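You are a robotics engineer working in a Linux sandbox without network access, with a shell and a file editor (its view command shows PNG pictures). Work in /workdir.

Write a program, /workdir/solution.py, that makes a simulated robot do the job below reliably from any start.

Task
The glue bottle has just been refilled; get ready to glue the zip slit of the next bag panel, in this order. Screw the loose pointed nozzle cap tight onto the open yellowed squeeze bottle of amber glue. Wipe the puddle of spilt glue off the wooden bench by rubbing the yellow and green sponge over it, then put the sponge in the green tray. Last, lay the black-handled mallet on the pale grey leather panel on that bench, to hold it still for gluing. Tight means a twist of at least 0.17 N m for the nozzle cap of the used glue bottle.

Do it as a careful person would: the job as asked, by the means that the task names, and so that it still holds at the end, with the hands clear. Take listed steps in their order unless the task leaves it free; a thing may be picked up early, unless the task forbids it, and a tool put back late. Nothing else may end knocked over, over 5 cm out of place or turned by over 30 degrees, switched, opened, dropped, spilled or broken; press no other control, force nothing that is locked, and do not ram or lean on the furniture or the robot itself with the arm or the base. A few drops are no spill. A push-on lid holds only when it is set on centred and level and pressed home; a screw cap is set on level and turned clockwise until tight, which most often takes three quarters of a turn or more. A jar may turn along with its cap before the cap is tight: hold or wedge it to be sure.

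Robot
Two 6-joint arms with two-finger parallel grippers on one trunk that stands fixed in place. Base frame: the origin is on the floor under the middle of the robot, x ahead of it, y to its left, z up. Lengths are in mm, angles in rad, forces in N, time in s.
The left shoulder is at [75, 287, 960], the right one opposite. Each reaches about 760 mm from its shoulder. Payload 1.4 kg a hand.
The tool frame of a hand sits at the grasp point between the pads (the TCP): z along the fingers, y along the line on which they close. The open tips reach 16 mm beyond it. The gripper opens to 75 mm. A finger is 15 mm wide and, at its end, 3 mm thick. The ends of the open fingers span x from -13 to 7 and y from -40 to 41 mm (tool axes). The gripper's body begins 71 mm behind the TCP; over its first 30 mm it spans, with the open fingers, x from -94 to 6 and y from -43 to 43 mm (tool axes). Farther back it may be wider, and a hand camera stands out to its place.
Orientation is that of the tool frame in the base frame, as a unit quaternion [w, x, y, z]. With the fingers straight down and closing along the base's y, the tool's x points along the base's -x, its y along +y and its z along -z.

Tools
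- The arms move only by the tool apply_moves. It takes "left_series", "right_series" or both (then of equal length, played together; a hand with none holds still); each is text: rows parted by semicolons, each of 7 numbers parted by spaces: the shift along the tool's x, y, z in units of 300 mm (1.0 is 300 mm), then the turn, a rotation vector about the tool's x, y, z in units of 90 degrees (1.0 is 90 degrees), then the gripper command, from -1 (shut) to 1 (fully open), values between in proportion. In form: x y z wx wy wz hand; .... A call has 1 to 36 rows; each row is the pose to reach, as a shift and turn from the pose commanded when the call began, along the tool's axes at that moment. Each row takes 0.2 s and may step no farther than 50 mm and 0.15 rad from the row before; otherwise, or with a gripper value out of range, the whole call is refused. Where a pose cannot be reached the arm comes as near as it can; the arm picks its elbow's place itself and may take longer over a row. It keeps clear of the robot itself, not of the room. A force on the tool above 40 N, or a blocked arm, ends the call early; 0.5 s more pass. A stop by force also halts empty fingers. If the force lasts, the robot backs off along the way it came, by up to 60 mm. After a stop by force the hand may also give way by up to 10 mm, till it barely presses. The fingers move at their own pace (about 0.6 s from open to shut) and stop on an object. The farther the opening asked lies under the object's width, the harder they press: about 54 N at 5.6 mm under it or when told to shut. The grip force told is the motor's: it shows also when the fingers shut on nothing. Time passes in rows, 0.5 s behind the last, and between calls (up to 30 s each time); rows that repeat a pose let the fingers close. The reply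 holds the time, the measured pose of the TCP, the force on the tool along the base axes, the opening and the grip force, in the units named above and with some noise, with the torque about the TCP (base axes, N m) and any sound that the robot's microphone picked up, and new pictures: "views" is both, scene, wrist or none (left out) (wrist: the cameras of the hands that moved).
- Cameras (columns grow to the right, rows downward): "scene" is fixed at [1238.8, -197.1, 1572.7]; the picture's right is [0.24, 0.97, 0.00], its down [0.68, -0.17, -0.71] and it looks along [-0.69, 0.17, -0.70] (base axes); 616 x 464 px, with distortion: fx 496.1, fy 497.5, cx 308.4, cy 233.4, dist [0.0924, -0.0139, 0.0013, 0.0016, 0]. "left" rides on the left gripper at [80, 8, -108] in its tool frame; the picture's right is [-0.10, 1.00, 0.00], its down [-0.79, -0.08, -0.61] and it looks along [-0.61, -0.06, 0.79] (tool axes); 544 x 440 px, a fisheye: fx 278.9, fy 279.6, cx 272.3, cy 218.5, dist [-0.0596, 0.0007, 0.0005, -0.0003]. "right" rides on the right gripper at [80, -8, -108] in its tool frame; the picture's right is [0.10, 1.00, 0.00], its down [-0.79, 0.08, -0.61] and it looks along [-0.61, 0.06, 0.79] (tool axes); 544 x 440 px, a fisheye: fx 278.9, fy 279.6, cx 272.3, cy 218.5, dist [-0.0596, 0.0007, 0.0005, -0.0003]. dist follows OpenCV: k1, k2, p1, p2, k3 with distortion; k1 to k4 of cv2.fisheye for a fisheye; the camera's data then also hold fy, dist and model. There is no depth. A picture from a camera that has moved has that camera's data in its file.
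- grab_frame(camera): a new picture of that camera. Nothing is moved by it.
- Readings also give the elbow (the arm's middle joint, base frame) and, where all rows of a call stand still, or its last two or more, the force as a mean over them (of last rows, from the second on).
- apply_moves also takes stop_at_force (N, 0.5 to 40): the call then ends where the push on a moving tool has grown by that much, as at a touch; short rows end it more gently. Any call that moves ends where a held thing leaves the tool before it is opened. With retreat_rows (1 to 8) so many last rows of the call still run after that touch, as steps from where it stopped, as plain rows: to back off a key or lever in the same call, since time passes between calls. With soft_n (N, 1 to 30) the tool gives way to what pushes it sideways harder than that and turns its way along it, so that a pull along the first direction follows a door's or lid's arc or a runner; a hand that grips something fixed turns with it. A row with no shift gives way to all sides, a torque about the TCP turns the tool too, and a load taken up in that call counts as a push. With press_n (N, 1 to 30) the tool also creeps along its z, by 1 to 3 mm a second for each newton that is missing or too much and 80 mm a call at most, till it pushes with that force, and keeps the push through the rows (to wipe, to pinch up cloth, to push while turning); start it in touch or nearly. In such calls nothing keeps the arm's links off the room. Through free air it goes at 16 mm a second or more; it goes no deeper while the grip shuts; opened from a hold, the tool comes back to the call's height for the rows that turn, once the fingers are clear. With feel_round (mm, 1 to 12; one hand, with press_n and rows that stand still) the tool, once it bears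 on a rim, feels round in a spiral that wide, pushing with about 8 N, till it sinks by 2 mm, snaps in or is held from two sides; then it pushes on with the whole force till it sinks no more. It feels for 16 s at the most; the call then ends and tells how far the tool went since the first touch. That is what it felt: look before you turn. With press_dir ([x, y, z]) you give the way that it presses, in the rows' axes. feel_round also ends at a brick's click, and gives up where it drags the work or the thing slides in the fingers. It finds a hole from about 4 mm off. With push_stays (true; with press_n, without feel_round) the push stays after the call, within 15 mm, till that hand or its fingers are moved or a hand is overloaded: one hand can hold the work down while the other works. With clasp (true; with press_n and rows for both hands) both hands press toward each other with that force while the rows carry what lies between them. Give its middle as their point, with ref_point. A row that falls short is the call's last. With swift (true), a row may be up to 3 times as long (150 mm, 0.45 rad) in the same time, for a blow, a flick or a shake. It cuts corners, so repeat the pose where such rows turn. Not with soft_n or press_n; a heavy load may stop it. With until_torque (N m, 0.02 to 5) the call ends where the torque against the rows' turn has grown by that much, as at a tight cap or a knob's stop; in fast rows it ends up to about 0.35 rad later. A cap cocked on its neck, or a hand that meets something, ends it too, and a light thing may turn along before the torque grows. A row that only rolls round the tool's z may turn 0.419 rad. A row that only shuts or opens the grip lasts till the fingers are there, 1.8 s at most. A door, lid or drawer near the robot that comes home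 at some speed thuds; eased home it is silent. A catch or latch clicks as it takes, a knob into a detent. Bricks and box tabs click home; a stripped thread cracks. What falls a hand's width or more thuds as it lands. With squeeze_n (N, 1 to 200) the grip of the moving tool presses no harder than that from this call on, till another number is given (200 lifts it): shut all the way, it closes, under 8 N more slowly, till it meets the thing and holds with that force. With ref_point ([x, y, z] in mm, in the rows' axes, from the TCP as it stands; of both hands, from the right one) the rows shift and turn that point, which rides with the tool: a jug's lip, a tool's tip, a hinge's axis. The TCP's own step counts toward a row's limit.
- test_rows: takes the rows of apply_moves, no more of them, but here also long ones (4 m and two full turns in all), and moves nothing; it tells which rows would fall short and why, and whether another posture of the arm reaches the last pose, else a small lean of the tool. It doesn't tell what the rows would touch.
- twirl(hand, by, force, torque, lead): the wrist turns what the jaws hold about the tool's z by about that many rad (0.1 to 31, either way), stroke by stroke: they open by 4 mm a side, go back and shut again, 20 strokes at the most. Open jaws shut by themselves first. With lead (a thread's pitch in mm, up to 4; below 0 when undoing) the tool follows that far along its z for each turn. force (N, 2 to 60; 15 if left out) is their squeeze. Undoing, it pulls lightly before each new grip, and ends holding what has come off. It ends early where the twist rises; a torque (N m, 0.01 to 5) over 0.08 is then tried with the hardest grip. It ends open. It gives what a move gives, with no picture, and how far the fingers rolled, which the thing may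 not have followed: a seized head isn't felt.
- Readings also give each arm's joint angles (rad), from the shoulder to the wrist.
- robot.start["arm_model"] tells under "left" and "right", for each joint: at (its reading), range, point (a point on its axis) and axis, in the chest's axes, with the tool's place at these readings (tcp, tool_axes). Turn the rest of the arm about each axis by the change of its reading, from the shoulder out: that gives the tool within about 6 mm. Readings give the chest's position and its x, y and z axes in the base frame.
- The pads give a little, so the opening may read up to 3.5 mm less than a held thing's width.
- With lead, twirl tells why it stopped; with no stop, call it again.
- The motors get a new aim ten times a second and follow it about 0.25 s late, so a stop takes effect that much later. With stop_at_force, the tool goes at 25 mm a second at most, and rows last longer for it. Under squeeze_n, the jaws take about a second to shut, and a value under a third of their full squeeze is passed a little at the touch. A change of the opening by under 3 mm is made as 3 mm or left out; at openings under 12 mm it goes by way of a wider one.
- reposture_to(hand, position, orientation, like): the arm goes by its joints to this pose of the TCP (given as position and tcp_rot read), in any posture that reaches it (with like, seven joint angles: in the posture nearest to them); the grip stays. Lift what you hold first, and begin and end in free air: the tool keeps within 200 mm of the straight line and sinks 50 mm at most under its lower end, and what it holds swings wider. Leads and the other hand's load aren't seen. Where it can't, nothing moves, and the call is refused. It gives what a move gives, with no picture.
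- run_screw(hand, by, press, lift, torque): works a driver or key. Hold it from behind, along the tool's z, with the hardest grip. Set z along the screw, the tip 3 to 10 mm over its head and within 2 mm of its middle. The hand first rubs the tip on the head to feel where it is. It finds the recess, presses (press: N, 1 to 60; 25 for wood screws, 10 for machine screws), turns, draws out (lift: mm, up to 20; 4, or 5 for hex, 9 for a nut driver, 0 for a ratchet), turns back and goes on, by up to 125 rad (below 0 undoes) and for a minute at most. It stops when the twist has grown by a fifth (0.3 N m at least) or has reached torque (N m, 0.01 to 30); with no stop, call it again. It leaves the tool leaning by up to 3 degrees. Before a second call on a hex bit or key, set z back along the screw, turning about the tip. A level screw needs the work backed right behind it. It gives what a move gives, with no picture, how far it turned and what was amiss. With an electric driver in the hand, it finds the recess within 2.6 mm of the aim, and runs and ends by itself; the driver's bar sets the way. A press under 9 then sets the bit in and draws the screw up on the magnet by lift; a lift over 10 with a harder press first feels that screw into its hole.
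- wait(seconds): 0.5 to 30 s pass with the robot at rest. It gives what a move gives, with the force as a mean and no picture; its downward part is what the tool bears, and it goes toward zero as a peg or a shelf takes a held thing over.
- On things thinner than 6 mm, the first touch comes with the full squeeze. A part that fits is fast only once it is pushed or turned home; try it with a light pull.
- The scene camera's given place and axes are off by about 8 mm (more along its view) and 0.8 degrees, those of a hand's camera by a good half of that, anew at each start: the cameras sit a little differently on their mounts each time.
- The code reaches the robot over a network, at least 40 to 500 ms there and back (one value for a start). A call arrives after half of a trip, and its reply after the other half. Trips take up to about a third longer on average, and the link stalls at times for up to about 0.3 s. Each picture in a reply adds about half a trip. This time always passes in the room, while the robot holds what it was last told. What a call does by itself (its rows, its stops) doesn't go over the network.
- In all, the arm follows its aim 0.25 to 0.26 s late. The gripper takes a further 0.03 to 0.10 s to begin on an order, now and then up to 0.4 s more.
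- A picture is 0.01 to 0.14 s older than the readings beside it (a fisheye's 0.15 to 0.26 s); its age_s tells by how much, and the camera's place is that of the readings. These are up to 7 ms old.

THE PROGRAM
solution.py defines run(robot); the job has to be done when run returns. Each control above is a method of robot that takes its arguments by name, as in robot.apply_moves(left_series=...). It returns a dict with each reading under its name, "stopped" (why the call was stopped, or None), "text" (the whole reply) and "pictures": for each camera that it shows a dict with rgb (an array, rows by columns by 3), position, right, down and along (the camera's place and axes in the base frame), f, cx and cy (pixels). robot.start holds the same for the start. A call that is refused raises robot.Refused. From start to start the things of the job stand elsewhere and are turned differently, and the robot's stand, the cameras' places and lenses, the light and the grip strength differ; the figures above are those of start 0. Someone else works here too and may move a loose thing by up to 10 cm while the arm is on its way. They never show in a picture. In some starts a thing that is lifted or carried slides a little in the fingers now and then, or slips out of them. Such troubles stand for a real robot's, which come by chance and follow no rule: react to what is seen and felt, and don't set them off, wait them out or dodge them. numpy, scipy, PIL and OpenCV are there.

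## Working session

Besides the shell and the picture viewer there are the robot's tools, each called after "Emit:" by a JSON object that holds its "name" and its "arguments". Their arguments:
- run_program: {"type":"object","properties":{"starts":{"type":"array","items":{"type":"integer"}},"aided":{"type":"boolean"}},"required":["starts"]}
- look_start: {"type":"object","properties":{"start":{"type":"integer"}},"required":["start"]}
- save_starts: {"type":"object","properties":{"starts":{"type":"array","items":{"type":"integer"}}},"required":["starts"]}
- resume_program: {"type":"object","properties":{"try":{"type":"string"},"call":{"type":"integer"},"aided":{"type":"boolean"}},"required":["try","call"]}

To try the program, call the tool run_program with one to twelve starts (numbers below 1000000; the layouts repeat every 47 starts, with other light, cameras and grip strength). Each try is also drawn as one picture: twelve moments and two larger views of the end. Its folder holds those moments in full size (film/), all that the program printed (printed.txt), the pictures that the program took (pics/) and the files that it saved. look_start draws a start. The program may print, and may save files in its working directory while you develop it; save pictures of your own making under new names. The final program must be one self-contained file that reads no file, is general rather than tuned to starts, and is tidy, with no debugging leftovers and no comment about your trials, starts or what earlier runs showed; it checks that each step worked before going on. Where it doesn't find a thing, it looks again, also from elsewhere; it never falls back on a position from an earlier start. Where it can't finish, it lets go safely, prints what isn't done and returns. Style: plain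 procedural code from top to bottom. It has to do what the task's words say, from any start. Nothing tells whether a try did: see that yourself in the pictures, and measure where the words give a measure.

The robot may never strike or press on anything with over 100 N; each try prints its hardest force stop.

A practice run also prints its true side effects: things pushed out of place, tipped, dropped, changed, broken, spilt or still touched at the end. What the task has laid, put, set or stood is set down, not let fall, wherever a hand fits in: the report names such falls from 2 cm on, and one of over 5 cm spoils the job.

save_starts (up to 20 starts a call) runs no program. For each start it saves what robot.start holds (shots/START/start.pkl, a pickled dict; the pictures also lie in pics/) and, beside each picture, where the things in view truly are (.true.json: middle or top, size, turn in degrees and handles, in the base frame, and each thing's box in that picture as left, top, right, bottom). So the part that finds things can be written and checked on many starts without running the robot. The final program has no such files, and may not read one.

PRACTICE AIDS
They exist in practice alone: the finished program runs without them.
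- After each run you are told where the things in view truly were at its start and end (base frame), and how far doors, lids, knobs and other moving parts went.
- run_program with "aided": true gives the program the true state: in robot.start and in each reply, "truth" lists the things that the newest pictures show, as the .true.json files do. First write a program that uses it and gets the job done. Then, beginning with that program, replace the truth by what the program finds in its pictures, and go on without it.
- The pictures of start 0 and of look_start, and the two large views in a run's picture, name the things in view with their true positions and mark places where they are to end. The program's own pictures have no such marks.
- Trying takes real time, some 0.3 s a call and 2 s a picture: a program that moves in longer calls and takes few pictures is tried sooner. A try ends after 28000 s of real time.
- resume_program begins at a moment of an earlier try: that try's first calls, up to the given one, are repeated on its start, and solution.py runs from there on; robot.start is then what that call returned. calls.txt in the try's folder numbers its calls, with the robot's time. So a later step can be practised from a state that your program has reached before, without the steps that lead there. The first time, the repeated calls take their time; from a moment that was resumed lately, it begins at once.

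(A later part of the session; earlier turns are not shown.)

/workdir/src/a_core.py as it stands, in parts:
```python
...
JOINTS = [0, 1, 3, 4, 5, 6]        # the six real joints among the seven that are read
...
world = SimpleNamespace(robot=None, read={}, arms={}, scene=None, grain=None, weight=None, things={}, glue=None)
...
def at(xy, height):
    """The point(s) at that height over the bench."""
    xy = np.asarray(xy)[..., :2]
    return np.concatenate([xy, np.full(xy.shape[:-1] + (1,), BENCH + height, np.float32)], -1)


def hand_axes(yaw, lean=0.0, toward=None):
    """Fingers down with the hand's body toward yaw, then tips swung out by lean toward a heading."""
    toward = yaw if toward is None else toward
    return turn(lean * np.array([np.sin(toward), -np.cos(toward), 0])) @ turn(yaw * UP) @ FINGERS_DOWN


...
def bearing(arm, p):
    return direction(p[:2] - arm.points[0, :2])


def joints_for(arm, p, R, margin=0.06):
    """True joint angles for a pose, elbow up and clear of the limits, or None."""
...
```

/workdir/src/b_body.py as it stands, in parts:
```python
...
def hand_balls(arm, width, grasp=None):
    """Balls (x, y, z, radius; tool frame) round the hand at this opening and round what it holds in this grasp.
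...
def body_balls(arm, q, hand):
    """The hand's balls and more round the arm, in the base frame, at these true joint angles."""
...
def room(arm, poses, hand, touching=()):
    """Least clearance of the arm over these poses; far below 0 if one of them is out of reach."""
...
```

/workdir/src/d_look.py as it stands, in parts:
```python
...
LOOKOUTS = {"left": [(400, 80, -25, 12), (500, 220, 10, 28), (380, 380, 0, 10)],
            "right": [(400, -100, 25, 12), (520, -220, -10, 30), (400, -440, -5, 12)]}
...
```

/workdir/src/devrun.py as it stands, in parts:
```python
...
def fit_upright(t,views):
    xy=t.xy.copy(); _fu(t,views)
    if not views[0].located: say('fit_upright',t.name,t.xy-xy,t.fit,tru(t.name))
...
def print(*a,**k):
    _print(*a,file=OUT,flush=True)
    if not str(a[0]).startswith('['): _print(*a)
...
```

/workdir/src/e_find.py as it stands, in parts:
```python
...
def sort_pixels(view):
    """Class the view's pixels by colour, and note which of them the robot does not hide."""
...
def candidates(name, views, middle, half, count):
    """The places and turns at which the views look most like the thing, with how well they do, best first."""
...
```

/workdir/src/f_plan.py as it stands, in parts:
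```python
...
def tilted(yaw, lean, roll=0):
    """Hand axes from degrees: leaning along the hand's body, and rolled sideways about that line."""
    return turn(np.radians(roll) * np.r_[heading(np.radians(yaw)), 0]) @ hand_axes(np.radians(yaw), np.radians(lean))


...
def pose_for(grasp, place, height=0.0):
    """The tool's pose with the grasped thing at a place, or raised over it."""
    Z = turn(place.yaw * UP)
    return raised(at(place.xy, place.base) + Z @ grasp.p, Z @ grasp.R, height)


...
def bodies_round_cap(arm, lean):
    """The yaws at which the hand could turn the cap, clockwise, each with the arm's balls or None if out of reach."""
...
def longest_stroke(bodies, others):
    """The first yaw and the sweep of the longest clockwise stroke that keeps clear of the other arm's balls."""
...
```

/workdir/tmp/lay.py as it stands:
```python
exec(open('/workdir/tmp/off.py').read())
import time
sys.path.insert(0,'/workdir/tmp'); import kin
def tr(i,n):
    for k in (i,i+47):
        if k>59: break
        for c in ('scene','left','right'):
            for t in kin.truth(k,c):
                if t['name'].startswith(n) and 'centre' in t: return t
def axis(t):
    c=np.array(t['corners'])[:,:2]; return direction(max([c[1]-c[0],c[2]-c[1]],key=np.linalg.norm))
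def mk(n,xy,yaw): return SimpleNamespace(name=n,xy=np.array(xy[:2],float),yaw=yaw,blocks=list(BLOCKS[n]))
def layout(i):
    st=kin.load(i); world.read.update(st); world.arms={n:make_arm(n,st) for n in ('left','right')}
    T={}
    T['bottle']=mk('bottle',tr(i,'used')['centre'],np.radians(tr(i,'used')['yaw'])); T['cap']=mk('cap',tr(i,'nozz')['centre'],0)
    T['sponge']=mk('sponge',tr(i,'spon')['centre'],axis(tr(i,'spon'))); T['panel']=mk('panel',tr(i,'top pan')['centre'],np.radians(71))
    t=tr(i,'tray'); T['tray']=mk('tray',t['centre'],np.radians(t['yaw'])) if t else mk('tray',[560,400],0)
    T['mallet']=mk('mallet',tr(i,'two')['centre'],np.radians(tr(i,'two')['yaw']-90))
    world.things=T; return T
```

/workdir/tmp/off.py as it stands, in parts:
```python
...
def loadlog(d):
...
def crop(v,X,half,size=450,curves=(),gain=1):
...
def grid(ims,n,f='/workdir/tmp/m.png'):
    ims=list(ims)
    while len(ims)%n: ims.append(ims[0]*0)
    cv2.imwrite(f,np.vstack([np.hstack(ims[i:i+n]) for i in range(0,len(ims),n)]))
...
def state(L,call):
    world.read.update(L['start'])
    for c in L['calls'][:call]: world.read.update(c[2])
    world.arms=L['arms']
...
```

View /workdir/runs/024_start3/film.png

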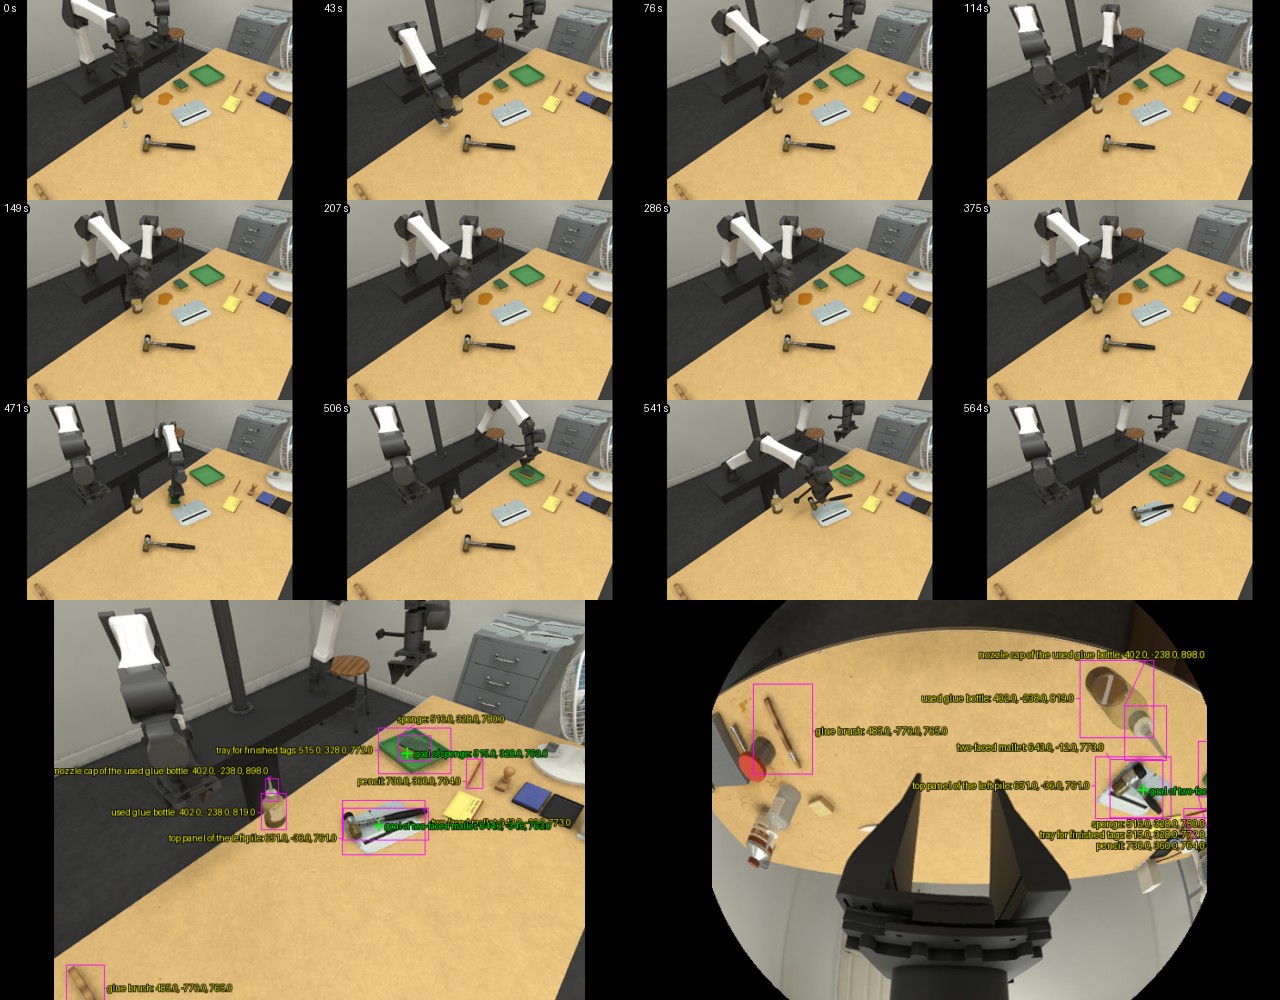

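Emit:
{"name": "run_program", "arguments": {"starts": [0,2,4,5,10,27], "aided": true}}

```text
start 0: the simulator could not run this start; take another

start 2: the program ran to its end; ended at 431 s after 214 calls; force stops 0; side effects: sponge was laid on the spill, not wiped over it; picture: runs/025_start2/film.png
truly, at the start (base frame, mm): used glue bottle middle [542.0, -230.0, 819.0], turned 33.0 degrees; sponge middle [535.0, 203.0, 776.0]; tray for finished tags top [561.0, 402.0, 763.0], turned -161.0 degrees; two-faced mallet middle [798.0, -305.0, 772.0], turned 117.0 degrees; top panel of the left pile middle [700.0, 14.0, 763.0], its own corners [[661.0, 128.0, 764.0], [599.0, -53.0, 762.0], [724.0, -96.0, 763.0], [786.0, 86.0, 762.0]], 100% lying open; nozzle cap of the used glue bottle middle [490.0, -310.0, 793.0], turned -90.0 degrees; glue brush middle [535.0, -726.0, 765.0], turned -87.0 degrees; tray for finished tags middle [561.0, 402.0, 772.0], turned -161.0 degrees
truly, at the end (base frame, mm): used glue bottle middle [542.0, -230.0, 819.0], turned 33.0 degrees; sponge middle [535.0, 203.0, 776.0]; tray for finished tags top [561.0, 402.0, 763.0], turned -161.0 degrees; two-faced mallet middle [798.0, -305.0, 772.0], turned 117.0 degrees; top panel of the left pile middle [700.0, 14.0, 763.0], its own corners [[661.0, 128.0, 764.0], [599.0, -53.0, 762.0], [724.0, -96.0, 763.0], [786.0, 86.0, 762.0]], 100% lying open; nozzle cap of the used glue bottle middle [478.0, -307.0, 793.0], turned -90.0 degrees; tray for finished tags middle [561.0, 402.0, 772.0], turned -161.0 degrees; glue brush middle [535.0, -726.0, 765.0], turned -87.0 degrees; lid of the glue pot middle [560.0, -800.0, 818.0], turned -90.0 degrees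; glue pot middle [560.0, -800.0, 791.0], turned -90.0 degrees
the right hand cannot reach [ 544. -230.  929.]; trying again
the right hand cannot reach [ 544. -235.  929.]; trying again
the right hand cannot reach [ 544. -234.  929.]; trying again
the right hand cannot reach [ 544. -233.  929.]; trying again
the right hand cannot reach [ 543. -236.  929.]; giving up
Stopped because the right hand cannot reach [ 543. -236.  929.]. Not done: screwing the cap tight, wiping up the glue, putting the sponge in the tray, laying the mallet on the panel.

start 4: the program ran to its end; ended at 657 s after 359 calls; force stops 0; side effects: none; picture: runs/025_start4/film.png
truly, at the start (base frame, mm): used glue bottle middle [439.0, -208.0, 819.0], turned -43.0 degrees; sponge middle [604.0, 145.0, 776.0]; tray for finished tags top [524.0, 386.0, 763.0], turned 41.0 degrees; two-faced mallet middle [685.0, -332.0, 772.0], turned 138.0 degrees; top panel of the left pile middle [700.0, -36.0, 763.0], its own corners [[661.0, 78.0, 764.0], [599.0, -103.0, 762.0], [724.0, -146.0, 763.0], [786.0, 36.0, 762.0]], 100% lying open; nozzle cap of the used glue bottle middle [490.0, -360.0, 793.0], turned -90.0 degrees
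truly, at the end (base frame, mm): used glue bottle middle [436.0, -207.0, 819.0], turned -45.0 degrees; sponge middle [524.0, 385.0, 780.0]; tray for finished tags top [525.0, 386.0, 763.0], turned 41.0 degrees; two-faced mallet middle [682.0, -16.0, 773.0], turned 150.0 degrees; top panel of the left pile middle [718.0, -29.0, 761.0], its own corners [[678.0, 85.0, 761.0], [618.0, -96.0, 761.0], [743.0, -138.0, 761.0], [804.0, 44.0, 761.0]], 100% lying open; tray for finished tags middle [525.0, 386.0, 772.0], turned 41.0 degrees; nozzle cap of the used glue bottle middle [436.0, -207.0, 898.0], turned -140.0 degrees; glue brush middle [535.0, -776.0, 765.0], turned -87.0 degrees
Done: cap tight, spill wiped, sponge in the tray, mallet on the panel.

start 5: the simulator could not run this start; take another

start 10: the program ran to its end; ended at 382 s after 177 calls; force stops 0; side effects: sponge was laid on the spill, not wiped over it; picture: runs/025_start10/film.png
truly, at the start (base frame, mm): used glue bottle middle [549.0, -225.0, 819.0], turned -128.0 degrees; sponge middle [477.0, 214.0, 776.0]; tray for finished tags top [479.0, 400.0, 763.0], turned 84.0 degrees; two-faced mallet middle [828.0, -248.0, 772.0], turned 111.0 degrees; top panel of the left pile middle [700.0, 14.0, 763.0], its own corners [[661.0, 128.0, 764.0], [599.0, -53.0, 762.0], [724.0, -96.0, 763.0], [786.0, 86.0, 762.0]], 100% lying open; nozzle cap of the used glue bottle middle [490.0, -310.0, 793.0], turned -90.0 degrees; glue brush middle [535.0, -726.0, 765.0], turned -87.0 degrees
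truly, at the end (base frame, mm): used glue bottle middle [547.0, -226.0, 819.0], turned -131.0 degrees; sponge middle [477.0, 214.0, 776.0]; tray for finished tags top [479.0, 400.0, 763.0], turned 84.0 degrees; two-faced mallet middle [828.0, -248.0, 772.0], turned 111.0 degrees; top panel of the left pile middle [700.0, 14.0, 763.0], its own corners [[661.0, 128.0, 764.0], [599.0, -53.0, 762.0], [724.0, -96.0, 763.0], [786.0, 86.0, 762.0]], 100% lying open; tray for finished tags middle [479.0, 400.0, 772.0], turned 84.0 degrees; nozzle cap of the used glue bottle middle [547.0, -226.0, 902.0], turned -121.0 degrees; glue brush middle [535.0, -726.0, 765.0], turned -87.0 degrees; lid of the glue pot middle [560.0, -800.0, 818.0], turned -90.0 degrees; glue pot middle [560.0, -800.0, 791.0], turned -90.0 degrees
the bottle is not where it was; trying again
the left hand cannot reach [540. -75. 950.]; trying again
the left hand cannot reach [539. -75. 950.]; trying again
the left hand cannot reach [539. -75. 950.]; trying again
the left hand cannot reach [539. -75. 950.]; giving up
Stopped because the left hand cannot reach [539. -75. 950.]. Not done: screwing the cap tight, wiping up the glue, putting the sponge in the tray, laying the mallet on the panel.

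start 27: the program ran to its end; ended at 724 s after 439 calls; force stops 0; side effects: none; picture: runs/025_start27/film.png
truly, at the start (base frame, mm): used glue bottle middle [577.0, -216.0, 819.0], turned 18.0 degrees; sponge middle [514.0, 205.0, 776.0]; tray for finished tags top [518.0, 371.0, 763.0], turned -90.0 degrees; two-faced mallet middle [649.0, -524.0, 772.0], turned 0.0 degrees; top panel of the left pile middle [700.0, 14.0, 763.0], its own corners [[661.0, 128.0, 764.0], [599.0, -53.0, 762.0], [724.0, -96.0, 763.0], [786.0, 86.0, 762.0]], 100% lying open; nozzle cap of the used glue bottle middle [490.0, -310.0, 793.0], turned -90.0 degrees; tray for finished tags middle [518.0, 371.0, 772.0], turned -90.0 degrees
truly, at the end (base frame, mm): used glue bottle middle [571.0, -219.0, 819.0], turned 18.0 degrees; sponge middle [518.0, 372.0, 780.0]; tray for finished tags top [518.0, 371.0, 763.0], turned -90.0 degrees; two-faced mallet middle [688.0, 41.0, 773.0], turned 137.0 degrees; top panel of the left pile middle [700.0, 14.0, 761.0], its own corners [[661.0, 129.0, 762.0], [599.0, -53.0, 761.0], [724.0, -96.0, 761.0], [786.0, 86.0, 761.0]], 100% lying open; tray for finished tags middle [518.0, 371.0, 772.0], turned -90.0 degrees; nozzle cap of the used glue bottle middle [571.0, -219.0, 898.0], turned 157.0 degrees; glue brush middle [535.0, -726.0, 765.0], turned -87.0 degrees; lid of the glue pot middle [560.0, -800.0, 818.0], turned -90.0 degrees; glue pot middle [560.0, -800.0, 791.0], turned -90.0 degrees
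the fingers met something on the way down to the bottle; trying again
Done: cap tight, spill wiped, sponge in the tray, mallet on the panel.
```

```bash
cd /workdir; ls -la runs/025_start0 runs/025_start5 2>&1 | head -20; du -sh runs; df -h . | tail -1; free -m | head -2; cat > tmp/o.sh <<'EOF'
cut -c1-${4:-200} /workdir/runs/$1/out.txt | grep -v "bias\|route" | sed 's/ G([^)]*)//; s/ s0\.[0-9]* f[01]\.[0-9]* v0\.[0-9]*//; s/yNone tNone//; s/\[view(\([a-z]*\),True), view(scene,True)\]//' | awk '/read_twist/{printf "%s ",$4; next}{print}' | sed -n "${2:-1},${3:-1000}p"
EOF
sh tmp/o.sh 025_start4 38 80
```

```text
runs/025_start0:
total 116
drwxr-xr-x  4 agent agent  4096 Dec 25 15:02 .
drwxr-xr-x 42 agent agent  4096 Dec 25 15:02 ..
drwxr-xr-x  2 agent agent 12288 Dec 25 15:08 .link
-rw-r--r--  1 agent agent 10179 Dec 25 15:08 out.txt
drwxr-xr-x  2 agent agent  4096 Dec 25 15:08 pics
-rw-r--r--  1 agent agent   186 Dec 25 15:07 printed.txt
-rw-r--r--  1 agent agent 74517 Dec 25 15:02 solution.py

runs/025_start5:
total 116
drwxr-xr-x  4 agent agent  4096 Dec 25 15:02 .
drwxr-xr-x 42 agent agent  4096 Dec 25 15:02 ..
drwxr-xr-x  2 agent agent 12288 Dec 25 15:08 .link
-rw-r--r--  1 agent agent  9374 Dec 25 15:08 out.txt
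drwxr-xr-x  2 agent agent  4096 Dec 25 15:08 pics
-rw-r--r--  1 agent agent   118 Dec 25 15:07 printed.txt
-rw-r--r--  1 agent agent 74517 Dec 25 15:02 solution.py
1.2G	runs
/dev/vda        252G  3.2G   79G   4% /
               total        used        free      shared  buff/cache   available
Mem:            3984         346        3563          13         296        3638
[253] check_on sponge  -> 1.05 bot:0.30/0.60 tra:- pan:0.90/1.00 mal:0.75/1.00 spo:0.89/1.00 now P([598.5 159.1] 75 b0) true [604, 145, 776] yNone 
[255] lower left P([598.5 159.1] 75 b0) [55, 42] -> 39.54 tcp[586.3 146.5  71.4] op74.7 F[7.1, -3.8, 0.3] [604, 145, 776] yNone tNo
[257] check_on sponge  -> 0.61 bot:- tra:- pan:0.90/1.00 mal:0.74/1.00 spo:0.86/1.00 now P([598.5 158.8] 75 b0) true [604, 145, 776]  
[263] lower left P([598.5 158.8] 75 b0) [30, 20, 10, 4, 0] -> 1.18 tcp[595.1 152.5  33. ] op74.7 F[-3.9, 0.8, -1.8] [604, 145, 776]
[264] shut_on left -> None tcp[598.5 151.4  39. ] op27.8 F[0.9, -1.2, -0.6] [612, 142, 779]  
[267] let_go left P([603.7 157.9] 35 b0) -> None tcp[588.4 156.7  33.5] op75.1 F[-2.5, 0.3, 1.6] 
[270] check_on sponge  -> 2.08 bot:0.31/0.59 tra:0.66/1.00 pan:0.91/1.00 mal:0.75/1.00 spo:0.90/1.00 now P([602.8 158.6] 34 b0) true [608, 145, 776]  
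[274] check_on sponge  -> 0.66 bot:0.31/0.60 tra:0.65/1.00 pan:0.91/1.00 mal:0.75/1.00 spo:0.90/1.00 now P([602.4 158.6] 34 b0) true [608, 145, 776]  
[276] lower left P([602.4 158.6] 34 b0) [55, 42] -> 40.36 tcp[587.6 149.6  67.8] op75.1 F[-4.9, 1.6, -0.2] [608, 145, 776]  
[278] check_on sponge  -> 1.79 bot:0.31/0.59 tra:0.61/1.00 pan:0.91/1.00 mal:0.75/1.00 spo:0.87/1.00 now P([600.9 157.7] 34 b0) true [608, 145, 776]  
[284] lower left P([600.9 157.7] 34 b0) [30, 20, 10, 4, 0] -> -0.93 tcp[594.4 154.5  26.5] op75.1 F[-6.2, 3.1, -0.3] [608, 145, 776]  
[285] shut_on left -> None tcp[598.2 154.8  28.6] op34.0 F[6.4, -2.5, 2.4] [610, 145, 777]  
[286] check_hold left -> None tcp[574.6 143.6  89.8] op31.4 F[-1.1, 0.4, -1.5][587, 137, 834]  
[287] check_hold left -> None tcp[463.8   4.4  90.7] op31.4 F[3.8, -3.2, -0.2][473, -7, 834]  
[291] lower left P([487.9 -17.4] -38 b0) [45, 20, 8, 0] -> 4.49 tcp[482.2 -12.5  31.9] op31.8 F[-6.0, 2.8, 2.6] [491, -24, 778]  
[314] rub  -> None tcp[495.2 -33.3  97.4] op31.4 F[5.8, -5.0, -1.0] 
[317] glue_left  -> []  
[318] check_hold left -> None tcp[476.9 389.   94.6] op31.4 F[2.9, 0.7, -1.5][496, 377, 840]  
[320] check_on tray  -> 2.41 bot:0.31/0.63 tra:0.74/1.00 pan:0.90/1.00 mal:0.74/1.00 now P([511.8 395.8] 42 b0) true [524, 386, 772] y41.0 t0 
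[324] lower left P([511.8 395.8] 12 b3) [45, 20, 10, 4] -> 4.98 tcp[504.2 395.1  35.4] op31.4 F[-2.1, -0.6, 2.9] [523, 385, 783]  
[326] let_go left P([512.  396.4] 12 b3) -> None tcp[505.9 394.5  32.4] op74.7 F[0.3, 1.1, -0.2] 
[330] usable  -> [G(mallet p[-61.   0.  19.] z[ 0.72  0.   -0.69] c2.9),, G(mallet p[-77.   0.  19.] z[ 0.72  0.   -0.69] c3.7), G(mallet p[-76.  
[334] check_on mallet  -> 3.54 bot:- tra:- pan:0.89/1.00 mal:0.71/1.00 now P([ 690.4 -314.1] 49 b0) true [685, -332, 772] y138.0 t2 
[336] lower right P([ 690.4 -314.1] 49 b0) [55, 42] -> 45.86 tcp[ 640.4 -371.6   65. ] op43.3 F[-3.6, 0.7, 0.8] [685, -332, 772]
[338] check_on mallet  -> 2.25 bot:- tra:- pan:0.88/1.00 mal:0.58/1.00 now P([ 690.9 -312.6] 48 b0) true [685, -332, 772] y138.0 t2 
[344] lower right P([ 690.9 -312.6] 48 b0) [30, 20, 10, 4, 0] -> -0.57 tcp[ 651.1 -357.7   18.6] op43.3 F[3.0, -0.1, -0.5] [685,
[345] shut_on right -> None tcp[ 651.8 -357.5   18.9] op13.3 F[1.8, -0.7, -0.1] [685, -332, 772] y138.0 t2 
[346] check_hold right -> None tcp[ 624.5 -385.9   82.7] op13.3 F[0.5, -0.2, -5.4][657, -358, 835] y138.0 t3 
[347] check_hold right -> None tcp[625.4 -76.7  89.6] op13.3 F[-1.0, -1.2, -4.6][654, -42, 840] y150.0 t4 
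[349] check_on panel  -> 0.97 bot:- tra:- pan:0.87/1.00 now P([691.1 -16.8] 73 b0) true [700, -36, 763]  
[350] lower right P([679.    9.6] 61 b3) [45, 20, 10, 4] -> 58.65 tcp[643.4 -59.4  80.8] op13.3 F[-6.8, -2.8, -1.9] [674, -28, 835] y149.0 t1 
[352] let_go right P([673.8   4.3] 60 b3) -> None tcp[643.9 -41.9  18.9] op43.7 F[-7.6, -2.5, 3.5] 
Done: cap tight, spill wiped, sponge in the tray, mallet on the panel.
[359] cpu 149 pictures 53 time 656.7
```

```bash
cd /workdir && sh tmp/o.sh 025_start10 18 26; echo;  sh tmp/o.sh 025_start27 14 24;  sh tmp/o.sh 025_start27 33 40 400
```

```text
[31] shut_on right -> None tcp[ 483.2 -306.5   17.2] op30.1 F[1.1, -0.2, -0.3] [490, -310, 794] y-90.0 t0 
[32] cap_in_hand  -> [[-3.2  0.5 20.6], 0.622125] [490, -310, 794] y-90.0 t0 
[35] check_hold right -> None tcp[ 545.4 -233.7  172.4] op30.1 F[-4.9, -0.3, -0.4][548, -228, 948] y-5.0 t1 
the bottle is not where it was; trying again
[43] lower right P([ 489.2 -308.6] 0 b0) [45, 20, 10, 4] -> 3.55 tcp[ 480.2 -307.1   22.8] op30.1 F[0.4, 0.9, 2.1] [488, -309, 800] y-
[45] let_go right P([ 484.2 -308.3] 0 b0) -> None tcp[ 476.7 -305.    16.4] op46.0 F[-1.2, 0.1, 1.6] 
[63] take_stock  -> None bottleP([ 547.4 -224.2] 0 b0) true [549, -225, 819] y-128.0 t0
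 spongeP([477.4 212.9] 68 b0) true [477, 214, 776] 
 trayP([476.  396.8] 84 b0) true [479, 400, 772] y84.0 t0

[16] check_on cap  -> 0.70 bot:0.40/0.80 cap:0.81/0.73 spo:0.91/1.00 tra:0.88/1.00 pan:0.90/1.00 mal:0.55/1.00 now P([ 495.8 -303.3] 0 b0) true [4
[18] lower right P([ 495.8 -303.3] 0 b0) [55, 42] -> 42.06 tcp[ 479.1 -302.5   61.5] op46.0 F[-4.2, -0.4, 0.7] [490, -310, 793] y-90.0
[20] check_on cap  -> 0.40 bot:0.39/0.76 cap:0.82/0.71 spo:0.91/1.00 tra:0.88/1.00 pan:0.89/1.00 mal:0.56/1.00 now P([ 496.1 -303.6] 0 b0) true [4
[26] lower right P([ 496.1 -303.6] 0 b0) [30, 20, 10, 4, 0] -> 0.17 tcp[ 489.7 -303.3   19.6] op46.0 F[-1.9, 0.4, 1.3] [490, -310, 793
[27] shut_on right -> None tcp[ 489.7 -302.9   19.6] op30.6 F[-3.4, -0.5, 1.3] [490, -308, 794] y-90.0 t1 
[28] cap_in_hand  -> [[ 1.5  0.4 20.6], 0.5062613] [490, -308, 794] y-90.0 t1 
[31] check_hold right -> None tcp[ 574.9 -225.5  173.3] op30.6 F[-0.4, 0.2, 1.1][577, -228, 946] y-30.0 t2 
[33] check_on bottle  -> 0.06 bot:0.40/0.71 spo:0.71/1.00 tra:0.86/1.00 pan:0.89/1.00 mal:0.75/1.00 now P([ 581.7 -208.4] 0 b0) true [577, -216, 8
[35] lower right P([ 581.7 -208.4] 60 b106) [34, 28] -> 24.52 tcp[ 575.5 -214.9  150. ] op30.6 F[-9.8, 0.4, -2.2] [573, -217, 923] y-30.0 t0 
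[36] cap_in_hand  -> [[ 1.   0.4 20.9], 0.5152857] [574, -217, 923] y-30.0 t0 
[44] lower right P([ 581.6 -208.2] 60 b106) [24, 20, 16, 13, 10] -> 5.33 tcp[ 578.8 -214.2  130.8] op30.6 F[7.2, -0.8, 2.9] [576, -216, 904] y-30.0 t1 
[87] take_stock  -> None bottleP([ 581.8 -208.5] 0 b0) true [577, -216, 819] y18.0 t0
 spongeP([512.3 213.6] 114 b0) true [514, 205, 776] 
 trayP([510.5 379.3] 1 b0) true [518, 371, 772] y-90.0 t0
 panelP([693.8  26.6] 72 b0) true [700, 14, 763] 
 malletP([ 660.6 -517. ] 269 b0) true [649, -524, 772] y0.0 t2
 capP([ 581.8 -208.5] 0 b106) true [577, -216, 903] y-127.0 t0
arr1895 4.2s
[89] best_hold  ->  
```

```bash
cd /workdir && ls -la --time-style=full-iso runs/025_start*/log.pkl runs/025_start*/film.png runs/024_start3/{solution.py,log.pkl,film.png} | cut -c24-; cat runs/025_start0/printed.txt runs/025_start5/printed.txt; for s in 0 5; do sh tmp/o.sh 025_start$s | tail -4; done; grep -h "[0-9]s$" runs/025_start{4,27}/out.txt | awk '{print $2,$NF}' | tr '\n' ' '; echo; sh tmp/o.sh 025_start27 | grep -A30 "^[0-9.-]* [0-9.-]* " | head -3 | cut -c1-600;  sh tmp/o.sh 025_start27 | tail -21
```

```text
t  1326124 1970-01-01 00:00:00.000000000 +0000 runs/024_start3/film.png
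t 42002639 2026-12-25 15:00:22.373474326 +0000 runs/024_start3/log.pkl
t    74517 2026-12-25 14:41:21.659064901 +0000 runs/024_start3/solution.py
t  1298296 1970-01-01 00:00:00.000000000 +0000 runs/025_start10/film.png
t 48755178 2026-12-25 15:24:06.793542422 +0000 runs/025_start10/log.pkl
t  1307032 1970-01-01 00:00:00.000000000 +0000 runs/025_start2/film.png
t 51932400 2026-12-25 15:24:55.821544766 +0000 runs/025_start2/log.pkl
t  1396117 1970-01-01 00:00:00.000000000 +0000 runs/025_start27/film.png
t 55571205 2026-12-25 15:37:24.705580567 +0000 runs/025_start27/log.pkl
t  1268201 1970-01-01 00:00:00.000000000 +0000 runs/025_start4/film.png
t 46837161 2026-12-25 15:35:41.897575652 +0000 runs/025_start4/log.pkl
the right hand cannot reach [ 556. -158.  929.]; trying again
the right hand cannot reach [ 556. -158.  929.]; trying again
the right hand cannot reach [ 556. -154.  929.]; trying again
the cap has slid in the fingers, or the bottle has moved; trying again
there is no room to turn the cap; trying again
 panelP([701.2  18.4] 71 b0) true [700, 14, 763] 
 malletP([ 724.1 -283.8] 113 b0) true [715, -285, 772] y-160.0 t2
 capP([ 488.8 -307.2] 0 b0) true [479, -309, 793] y-91.0 t0
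arr1823 3.7s
[112] cap_on_bottle  -> [ 455.4 -101.1  869.5] [454, -118, 902] y-137.0 t0 
[118] lower left P([ 455.4 -101.1] 0 b0) [30, 20, 12, 5, 0] -> -0.09 tcp[446.4 -92.8  82.6] op74.9 F[-2.8, 3.0, 3.7] [454, -118, 81
[119] hold_bottle left right -> None tcp[446.6 -93.   83.3] op56.2 F[-0.9, 1.6, 0.4][453, -119, 819] y-26.0 t0 3.0s
there is no room to turn the cap; trying again
4.3s 4.3s check_on 1.6s check_on 1.5s check_on 1.6s hold_bottle 2.5s usable 1.8s best_slide 4.5s usable 2.1s 4.7s 4.7s check_on 2.0s check_on 1.7s 4.2s 4.2s check_on 1.5s hold_bottle 2.5s check_on 1.9s check_on 1.6s check_on 1.8s usable 2.1s best_slide 2.6s check_on 1.9s check_on 1.5s check_on 2.1s check_on 1.6s 
0.09 0.04 0.08 0.02 0.08 0.07 0.09 0.09 0.05 0.09 0.06 0.05 0.09 0.08 0.08 0.08 0.09 0.10 0.09 0.06 0.09 0.08 0.09 0.07 0.06 0.10 0.05 0.05 0.02 0.09 0.09 0.09 0.10 0.10 0.13 0.10 0.07 0.08 0.07 0.09 0.06 0.07 0.10 0.07 0.10 0.08 0.08 0.11 0.04 0.09 0.06 0.11 0.06 0.09 0.10 0.06 0.08 0.09 0.09 0.11 0.12 0.28 0.27 0.30 0.37 [324] cap_on_bottle  -> [ 573.8 -212.4  866.5] [571, -219, 898] y157.0 t0 
[327] usable  -> [G(sponge p[-6.  0. 27.] z[ 0.34  0.   -0.94] c0.3),, G(sponge p[ 6. -0. 27.] z[-0.34  0.   -0.94] c0.3), G(sponge p[ 7. -0. 27.] z[
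[331] check_on sponge  -> 0.84 bot:0.38/0.71 spo:0.91/1.00 tra:0.90/1.00 pan:0.89/1.00 mal:0.71/1.00 now P([512.3 213. ] 114 b0) true [514, 205, 77
[385] usable  -> [G(mallet p[-61.   0.  19.] z[ 0.72  0.   -0.69] c3.7),, G(mallet p[-76.   0.  20.] z[ 0.66  0.   -0.75] c4.9)]  2.1s
[385] best_slide  -> P([ 660.6 -517. ] 289 b0)  2.6s
[389] check_on mallet  -> 1.69 bot:0.41/0.69 tra:0.88/1.00 pan:0.86/1.00 mal:0.56/1.00 now P([ 661.6 -516.9] 270 b0) true [649, -524, 772] y0.0 t2
[391] lower right P([ 661.6 -516.9] 270 b0) [55, 42] -> 43.79 tcp[ 622.4 -407.1   64.2] op54.3 F[-7.3, 1.7, 0.6] [649, -524, 
[393] check_on mallet  -> 1.83 bot:0.39/0.74 tra:0.88/1.00 pan:0.87/1.00 mal:0.48/1.00 now P([ 662.9 -516.6] 270 b0) true [649, -524, 772] y0.0 t2
[399] lower right P([ 662.9 -516.6] 270 b0) [30, 20, 10, 4, 0] -> 2.01 tcp[ 634.9 -408.6   22.4] op54.3 F[9.0, -2.4, -2.0] [6
[400] shut_on right -> None tcp[ 633.9 -407.2   20. ] op30.6 F[-4.8, 1.1, -0.3] [648, -523, 773] y0.0 t2 
[403] let_go right P([ 662.  -514.6] -70 b0) -> None tcp[ 592.7 -423.9   19.5] op53.6 F[4.8, -1.1, -1.7] 
[406] check_on mallet  -> 3.64 bot:0.41/0.67 tra:0.88/1.00 pan:0.85/1.00 mal:0.50/1.00 now P([ 659.1 -513. ] -70 b0) true [646, -522, 772] y20.0 t2 2.1s
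[410] check_on mallet  -> 5.55 bot:- tra:0.87/1.00 pan:0.89/1.00 mal:0.66/1.00 now P([ 656.2 -512.9] -68 b0) true [646, -522, 772] y20.0 t2 1.6s
[412] lower right P([ 656.2 -512.9] -68 b0) [55, 42] -> 47.72 tcp[ 630.7 -443.2   66.9] op43.7 F[-6.7, 0.5, 0.9] [646, -522, 772] y20.0 t2 
[414] check_on mallet  -> 2.42 bot:- tra:0.87/1.00 pan:0.88/1.00 mal:0.58/1.00 now P([ 655.  -511.3] -68 b0) true [646, -522, 772] y20.0 t2 
[420] lower right P([ 655.  -511.3] -68 b0) [30, 20, 10, 4, 0] -> 0.62 tcp[ 631.1 -453.9   19.8] op43.7 F[6.0, -0.9, -0.5] [646, -522, 772] y20.0 
[421] shut_on right -> None tcp[ 632.1 -454.    19.6] op13.3 F[-1.7, -0.5, 0.3] [646, -521, 772] y22.0 t2 
[422] check_hold right -> None tcp[ 619.7 -417.3   88.5] op13.3 F[4.2, -1.0, -4.4][634, -487, 840] y22.0 t2 
[424] check_hold right -> None tcp[620.1 -21.5 109.8] op13.3 F[-0.3, 0.4, -0.9][664, 10, 858] y137.0 t9 
[426] check_on panel  -> 0.78 bot:0.30/0.69 tra:0.81/1.00 pan:0.89/1.00 now P([694.2  27.3] 72 b0) true [700, 14, 763]  
[430] lower right P([686.2  51.1] 48 b3) [45, 20, 10, 4] -> 4.20 tcp[644.4   4.7  26.4] op13.3 F[-8.0, -3.4, -0.6] [687, 40, 776] y137.0 t7 
[432] let_go right P([685.   51.3] 48 b3) -> None tcp[642.7   6.   18. ] op44.4 F[-3.7, -2.5, 3.2] 
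Done: cap tight, spill wiped, sponge in the tray, mallet on the panel.
[439] cpu 161 pictures 64 time 724.0
```

```bash
cd /workdir && grep -h "cap_in_hand\|check_on bottle\|check_hold\|trying" runs/025_start0/out.txt | cut -c1-220 | tail -8; cat > tmp/t33.py <<'EOF'
exec(open('/workdir/tmp/off.py').read())
L=loadlog('025_start10'); state(L,37); vs=[sort_pixels(L['by'][c]) for c in (36,37)]; print([v.located for v in vs])
xy=np.array([547.4,-224.2])
for c in candidates('bottle',vs,xy,130,3):
    print(c.xy,c.score,c.seen,end=' '); fit_upright(c,vs); print(c.xy,c.fit)
ims=[]
for v in vs:
    ims.append(crop(v,at(xy,60),110 if v.fisheye else 70,450)); 
    v.rgb=np.dstack([(v.kinds['amber']>0)*255,v.free*120,v.rgb[...,2]//2]).astype(np.uint8); ims.append(crop(v,at(xy,60),110 if v.fisheye else 70,450))
grid(ims,4)
EOF
python tmp/t33.py
```

```text
[28] cap_in_hand  -> [[-1.   0.3 21.7], 0.5386086] [490, -309, 794] y-90.0 t0 
the right hand cannot reach [ 556. -158.  929.]; trying again
[71] cap_in_hand  -> [[-0.2  0.4 21.4], 0.51637346] [486, -307, 794] y-90.0 t1 
the right hand cannot reach [ 556. -158.  929.]; trying again
[114] cap_in_hand  -> [[ 2.8  0.1 20.1], 0.5497712] [480, -307, 793] y-90.0 t0 
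the right hand cannot reach [ 556. -154.  929.]; trying again
[True, True]
[ 535.4 -240.2] 0.36005026 0.93588805 [ 545.78 -225.64] 0.542603
[ 555.4 -216.2] 0.24830975 0.93520445 [ 547.59 -224.32] 0.6880572
[ 561.4 -172.2] 0.2376006 0.918483 [ 547.96 -172.45] 0.3287586
```

View /workdir/tmp/m.png

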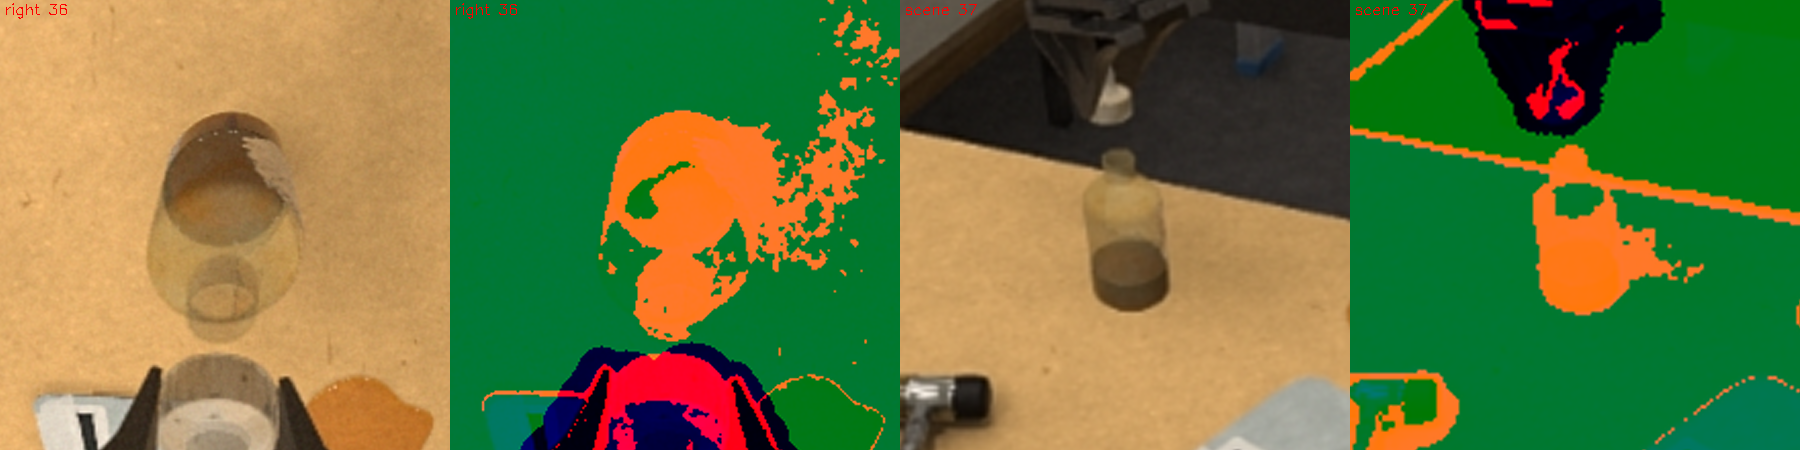

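```bash
cd /workdir && sed -i 's/blocks=list(BLOCKS\[n\]))/base=0.0)/' tmp/lay.py && cat >> tmp/lay.py <<'EOF'
def park():
    for a in world.arms.values():
        x,y,yaw,lean=LOOKOUTS[a.name][-1]; q=joints_for(a,at([x,y],235),hand_axes(np.radians(yaw),np.radians(lean)))
        j=np.zeros(7); j[JOINTS]=q; world.read[a.name+'_joint angles']=j
EOF
cat > tmp/t34.py <<'EOF'
exec(open('/workdir/tmp/lay.py').read())
for i in (0,1,2,5,6,10,14,20,22,27,28,36,46):
    T=layout(i); park(); b=T['bottle']; r=world.arms['right']; l=world.arms['left']; T['cap'].xy=b.xy; T['cap'].base=106
    bodies={lean:bodies_round_cap(r,lean) for lean in (0,8,15,24,32)}
    out=''
    for lean,h in ((78,81),(72,68),(66,55),(60,42)):
        best={k:(0,0) for k in bodies}; gm=-1e3
        for skew in range(-40,41,10):
            R=tilted(np.degrees(bearing(l,b.xy))+skew,lean); g=SimpleNamespace(name='bottle',p=[0,0,h]-R@[0,0,13],R=R,width=75,cost=0)
            gap=room(l,[pose_for(g,b,x) for x in (20,70,45,0)],hand_balls(l,75),('bottle','bench')); gm=max(gm,gap)
            if gap<5: continue
            LB=body_balls(l,joints_for(l,*pose_for(g,b)),hand_balls(l,60)); LB[:,3]+=2
            for k in bodies: best[k]=max(best[k],(round(np.degrees(longest_stroke(bodies[k],LB)[1])),skew))
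        out+=' | %d g%.0f: '%(lean,gm)+' '.join('%d(%d)'%v for v in best.values())
    print(i,out,flush=True)
EOF
python tmp/t34.py
```

```text
0  | 78 g-1000: 0(0) 0(0) 0(0) 0(0) 0(0) | 72 g-1000: 0(0) 0(0) 0(0) 0(0) 0(0) | 66 g-1000: 0(0) 0(0) 0(0) 0(0) 0(0) | 60 g-1000: 0(0) 0(0) 0(0) 0(0) 0(0)
1  | 78 g-1000: 0(0) 0(0) 0(0) 0(0) 0(0) | 72 g-1000: 0(0) 0(0) 0(0) 0(0) 0(0) | 66 g-1000: 0(0) 0(0) 0(0) 0(0) 0(0) | 60 g-1000: 0(0) 0(0) 0(0) 0(0) 0(0)
2  | 78 g8: 0(0) 0(0) 0(0) 0(0) 0(0) | 72 g11: 0(0) 0(0) 0(0) 0(0) 0(0) | 66 g13: 0(0) 0(0) 0(0) 0(0) 0(0) | 60 g16: 0(0) 0(0) 0(0) 0(0) 0(0)
5  | 78 g8: 0(40) 0(40) 0(40) 0(40) 30(-10) | 72 g11: 0(40) 0(40) 0(40) 0(40) 30(-10) | 66 g13: 0(40) 0(40) 0(40) 0(40) 0(40) | 60 g16: 0(40) 0(40) 0(40) 0(40) 0(40)
6  | 78 g8: 0(0) 0(0) 0(0) 0(0) 0(0) | 72 g11: 0(0) 0(0) 0(0) 0(0) 0(0) | 66 g13: 0(0) 0(0) 0(0) 0(0) 0(0) | 60 g16: 0(0) 0(0) 0(0) 0(0) 0(0)
10  | 78 g-1000: 0(0) 0(0) 0(0) 0(0) 0(0) | 72 g-1000: 0(0) 0(0) 0(0) 0(0) 0(0) | 66 g-1000: 0(0) 0(0) 0(0) 0(0) 0(0) | 60 g-1000: 0(0) 0(0) 0(0) 0(0) 0(0)
14  | 78 g-1000: 0(0) 0(0) 0(0) 0(0) 0(0) | 72 g-1000: 0(0) 0(0) 0(0) 0(0) 0(0) | 66 g-1000: 0(0) 0(0) 0(0) 0(0) 0(0) | 60 g-1000: 0(0) 0(0) 0(0) 0(0) 0(0)
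20  | 78 g-1000: 0(0) 0(0) 0(0) 0(0) 0(0) | 72 g-1000: 0(0) 0(0) 0(0) 0(0) 0(0) | 66 g-1000: 0(0) 0(0) 0(0) 0(0) 0(0) | 60 g-1000: 0(0) 0(0) 0(0) 0(0) 0(0)
22  | 78 g8: 0(40) 0(40) 0(40) 0(40) 20(-40) | 72 g11: 0(40) 0(40) 0(40) 0(40) 10(-40) | 66 g13: 0(40) 0(40) 0(40) 0(40) 0(40) | 60 g16: 0(40) 0(40) 0(40) 0(40) 0(40)
27  | 78 g8: 0(10) 0(10) 0(10) 0(10) 0(10) | 72 g11: 0(10) 0(10) 0(10) 0(10) 0(10) | 66 g13: 0(0) 0(0) 0(0) 0(0) 0(0) | 60 g16: 0(0) 0(0) 0(0) 0(0) 0(0)
28  | 78 g-1000: 0(0) 0(0) 0(0) 0(0) 0(0) | 72 g-1000: 0(0) 0(0) 0(0) 0(0) 0(0) | 66 g-1000: 0(0) 0(0) 0(0) 0(0) 0(0) | 60 g-1000: 0(0) 0(0) 0(0) 0(0) 0(0)
36  | 78 g8: 0(40) 0(40) 0(40) 0(40) 30(20) | 72 g11: 0(40) 0(40) 0(40) 0(40) 30(20) | 66 g13: 0(40) 0(40) 0(40) 0(40) 0(40) | 60 g16: 0(40) 0(40) 0(40) 0(40) 0(40)
46  | 78 g-1000: 0(0) 0(0) 0(0) 0(0) 0(0) | 72 g-1000: 0(0) 0(0) 0(0) 0(0) 0(0) | 66 g-1000: 0(0) 0(0) 0(0) 0(0) 0(0) | 60 g-1000: 0(0) 0(0) 0(0) 0(0) 0(0)
```

```bash
cd /workdir && sed -i "s/T\['bottle'\]=mk('bottle',tr(i,'used')\['centre'\],np.radians(tr(i,'used')\['yaw'\]))/T['bottle']=mk('bottle',tr(i,'used')['centre'],0)/" tmp/lay.py && python tmp/t34.py
```

```text
0  | 78 g8: 0(40) 0(40) 0(40) 0(40) 0(40) | 72 g11: 0(40) 0(40) 0(40) 0(40) 0(40) | 66 g13: 0(40) 0(40) 0(40) 0(40) 0(40) | 60 g16: 0(40) 0(40) 0(40) 0(40) 0(40)
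1  | 78 g8: 0(40) 0(40) 0(40) 0(40) 30(-20) | 72 g11: 0(40) 0(40) 0(40) 0(40) 30(-20) | 66 g13: 0(40) 0(40) 0(40) 0(40) 0(40) | 60 g16: 0(40) 0(40) 0(40) 0(40) 0(40)
2  | 78 g8: 0(40) 0(40) 0(40) 0(40) 10(-40) | 72 g11: 0(30) 0(30) 0(30) 0(30) 0(30) | 66 g13: 0(30) 0(30) 0(30) 0(30) 0(30) | 60 g16: 0(20) 0(20) 0(20) 0(20) 0(20)
5  | 78 g8: 0(40) 0(40) 0(40) 0(40) 30(-30) | 72 g11: 0(40) 0(40) 0(40) 0(40) 20(-30) | 66 g13: 0(40) 0(40) 0(40) 0(40) 0(40) | 60 g16: 0(40) 0(40) 0(40) 0(40) 0(40)
6  | 78 g8: 0(40) 0(40) 0(40) 0(40) 20(-40) | 72 g11: 0(40) 0(40) 0(40) 0(40) 20(-40) | 66 g13: 0(40) 0(40) 0(40) 0(40) 0(40) | 60 g16: 0(40) 0(40) 0(40) 0(40) 0(40)
10  | 78 g8: 0(40) 0(40) 0(40) 0(40) 0(40) | 72 g11: 0(30) 0(30) 0(30) 0(30) 0(30) | 66 g13: 0(30) 0(30) 0(30) 0(30) 0(30) | 60 g16: 0(20) 0(20) 0(20) 0(20) 0(20)
14  | 78 g8: 0(40) 0(40) 0(40) 0(40) 30(-40) | 72 g11: 0(40) 0(40) 0(40) 0(40) 30(-40) | 66 g13: 0(40) 0(40) 0(40) 0(40) 0(40) | 60 g16: 0(40) 0(40) 0(40) 0(40) 0(40)
20  | 78 g8: 0(10) 0(10) 0(10) 0(10) 0(10) | 72 g-1000: 0(0) 0(0) 0(0) 0(0) 0(0) | 66 g-1000: 0(0) 0(0) 0(0) 0(0) 0(0) | 60 g-1000: 0(0) 0(0) 0(0) 0(0) 0(0)
22  | 78 g8: 0(40) 0(40) 0(40) 0(40) 20(-40) | 72 g11: 0(40) 0(40) 0(40) 0(40) 20(-40) | 66 g13: 0(40) 0(40) 0(40) 0(40) 0(40) | 60 g16: 0(40) 0(40) 0(40) 0(40) 0(40)
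27  | 78 g8: 0(30) 0(30) 0(30) 0(30) 0(30) | 72 g11: 0(30) 0(30) 0(30) 0(30) 0(30) | 66 g13: 0(20) 0(20) 0(20) 0(20) 0(20) | 60 g16: 0(0) 0(0) 0(0) 0(0) 0(0)
28  | 78 g8: 0(40) 0(40) 0(40) 0(40) 0(40) | 72 g11: 0(40) 0(40) 0(40) 0(40) 0(40) | 66 g13: 0(40) 0(40) 0(40) 0(40) 0(40) | 60 g16: 0(40) 0(40) 0(40) 0(40) 0(40)
36  | 78 g8: 0(40) 0(40) 0(40) 0(40) 30(-10) | 72 g11: 0(40) 0(40) 0(40) 0(40) 20(0) | 66 g13: 0(40) 0(40) 0(40) 0(40) 0(40) | 60 g16: 0(40) 0(40) 0(40) 0(40) 0(40)
46  | 78 g8: 0(40) 0(40) 0(40) 0(40) 20(-40) | 72 g11: 0(40) 0(40) 0(40) 0(40) 10(-40) | 66 g13: 0(40) 0(40) 0(40) 0(40) 0(40) | 60 g16: 0(40) 0(40) 0(40) 0(40) 0(40)
```

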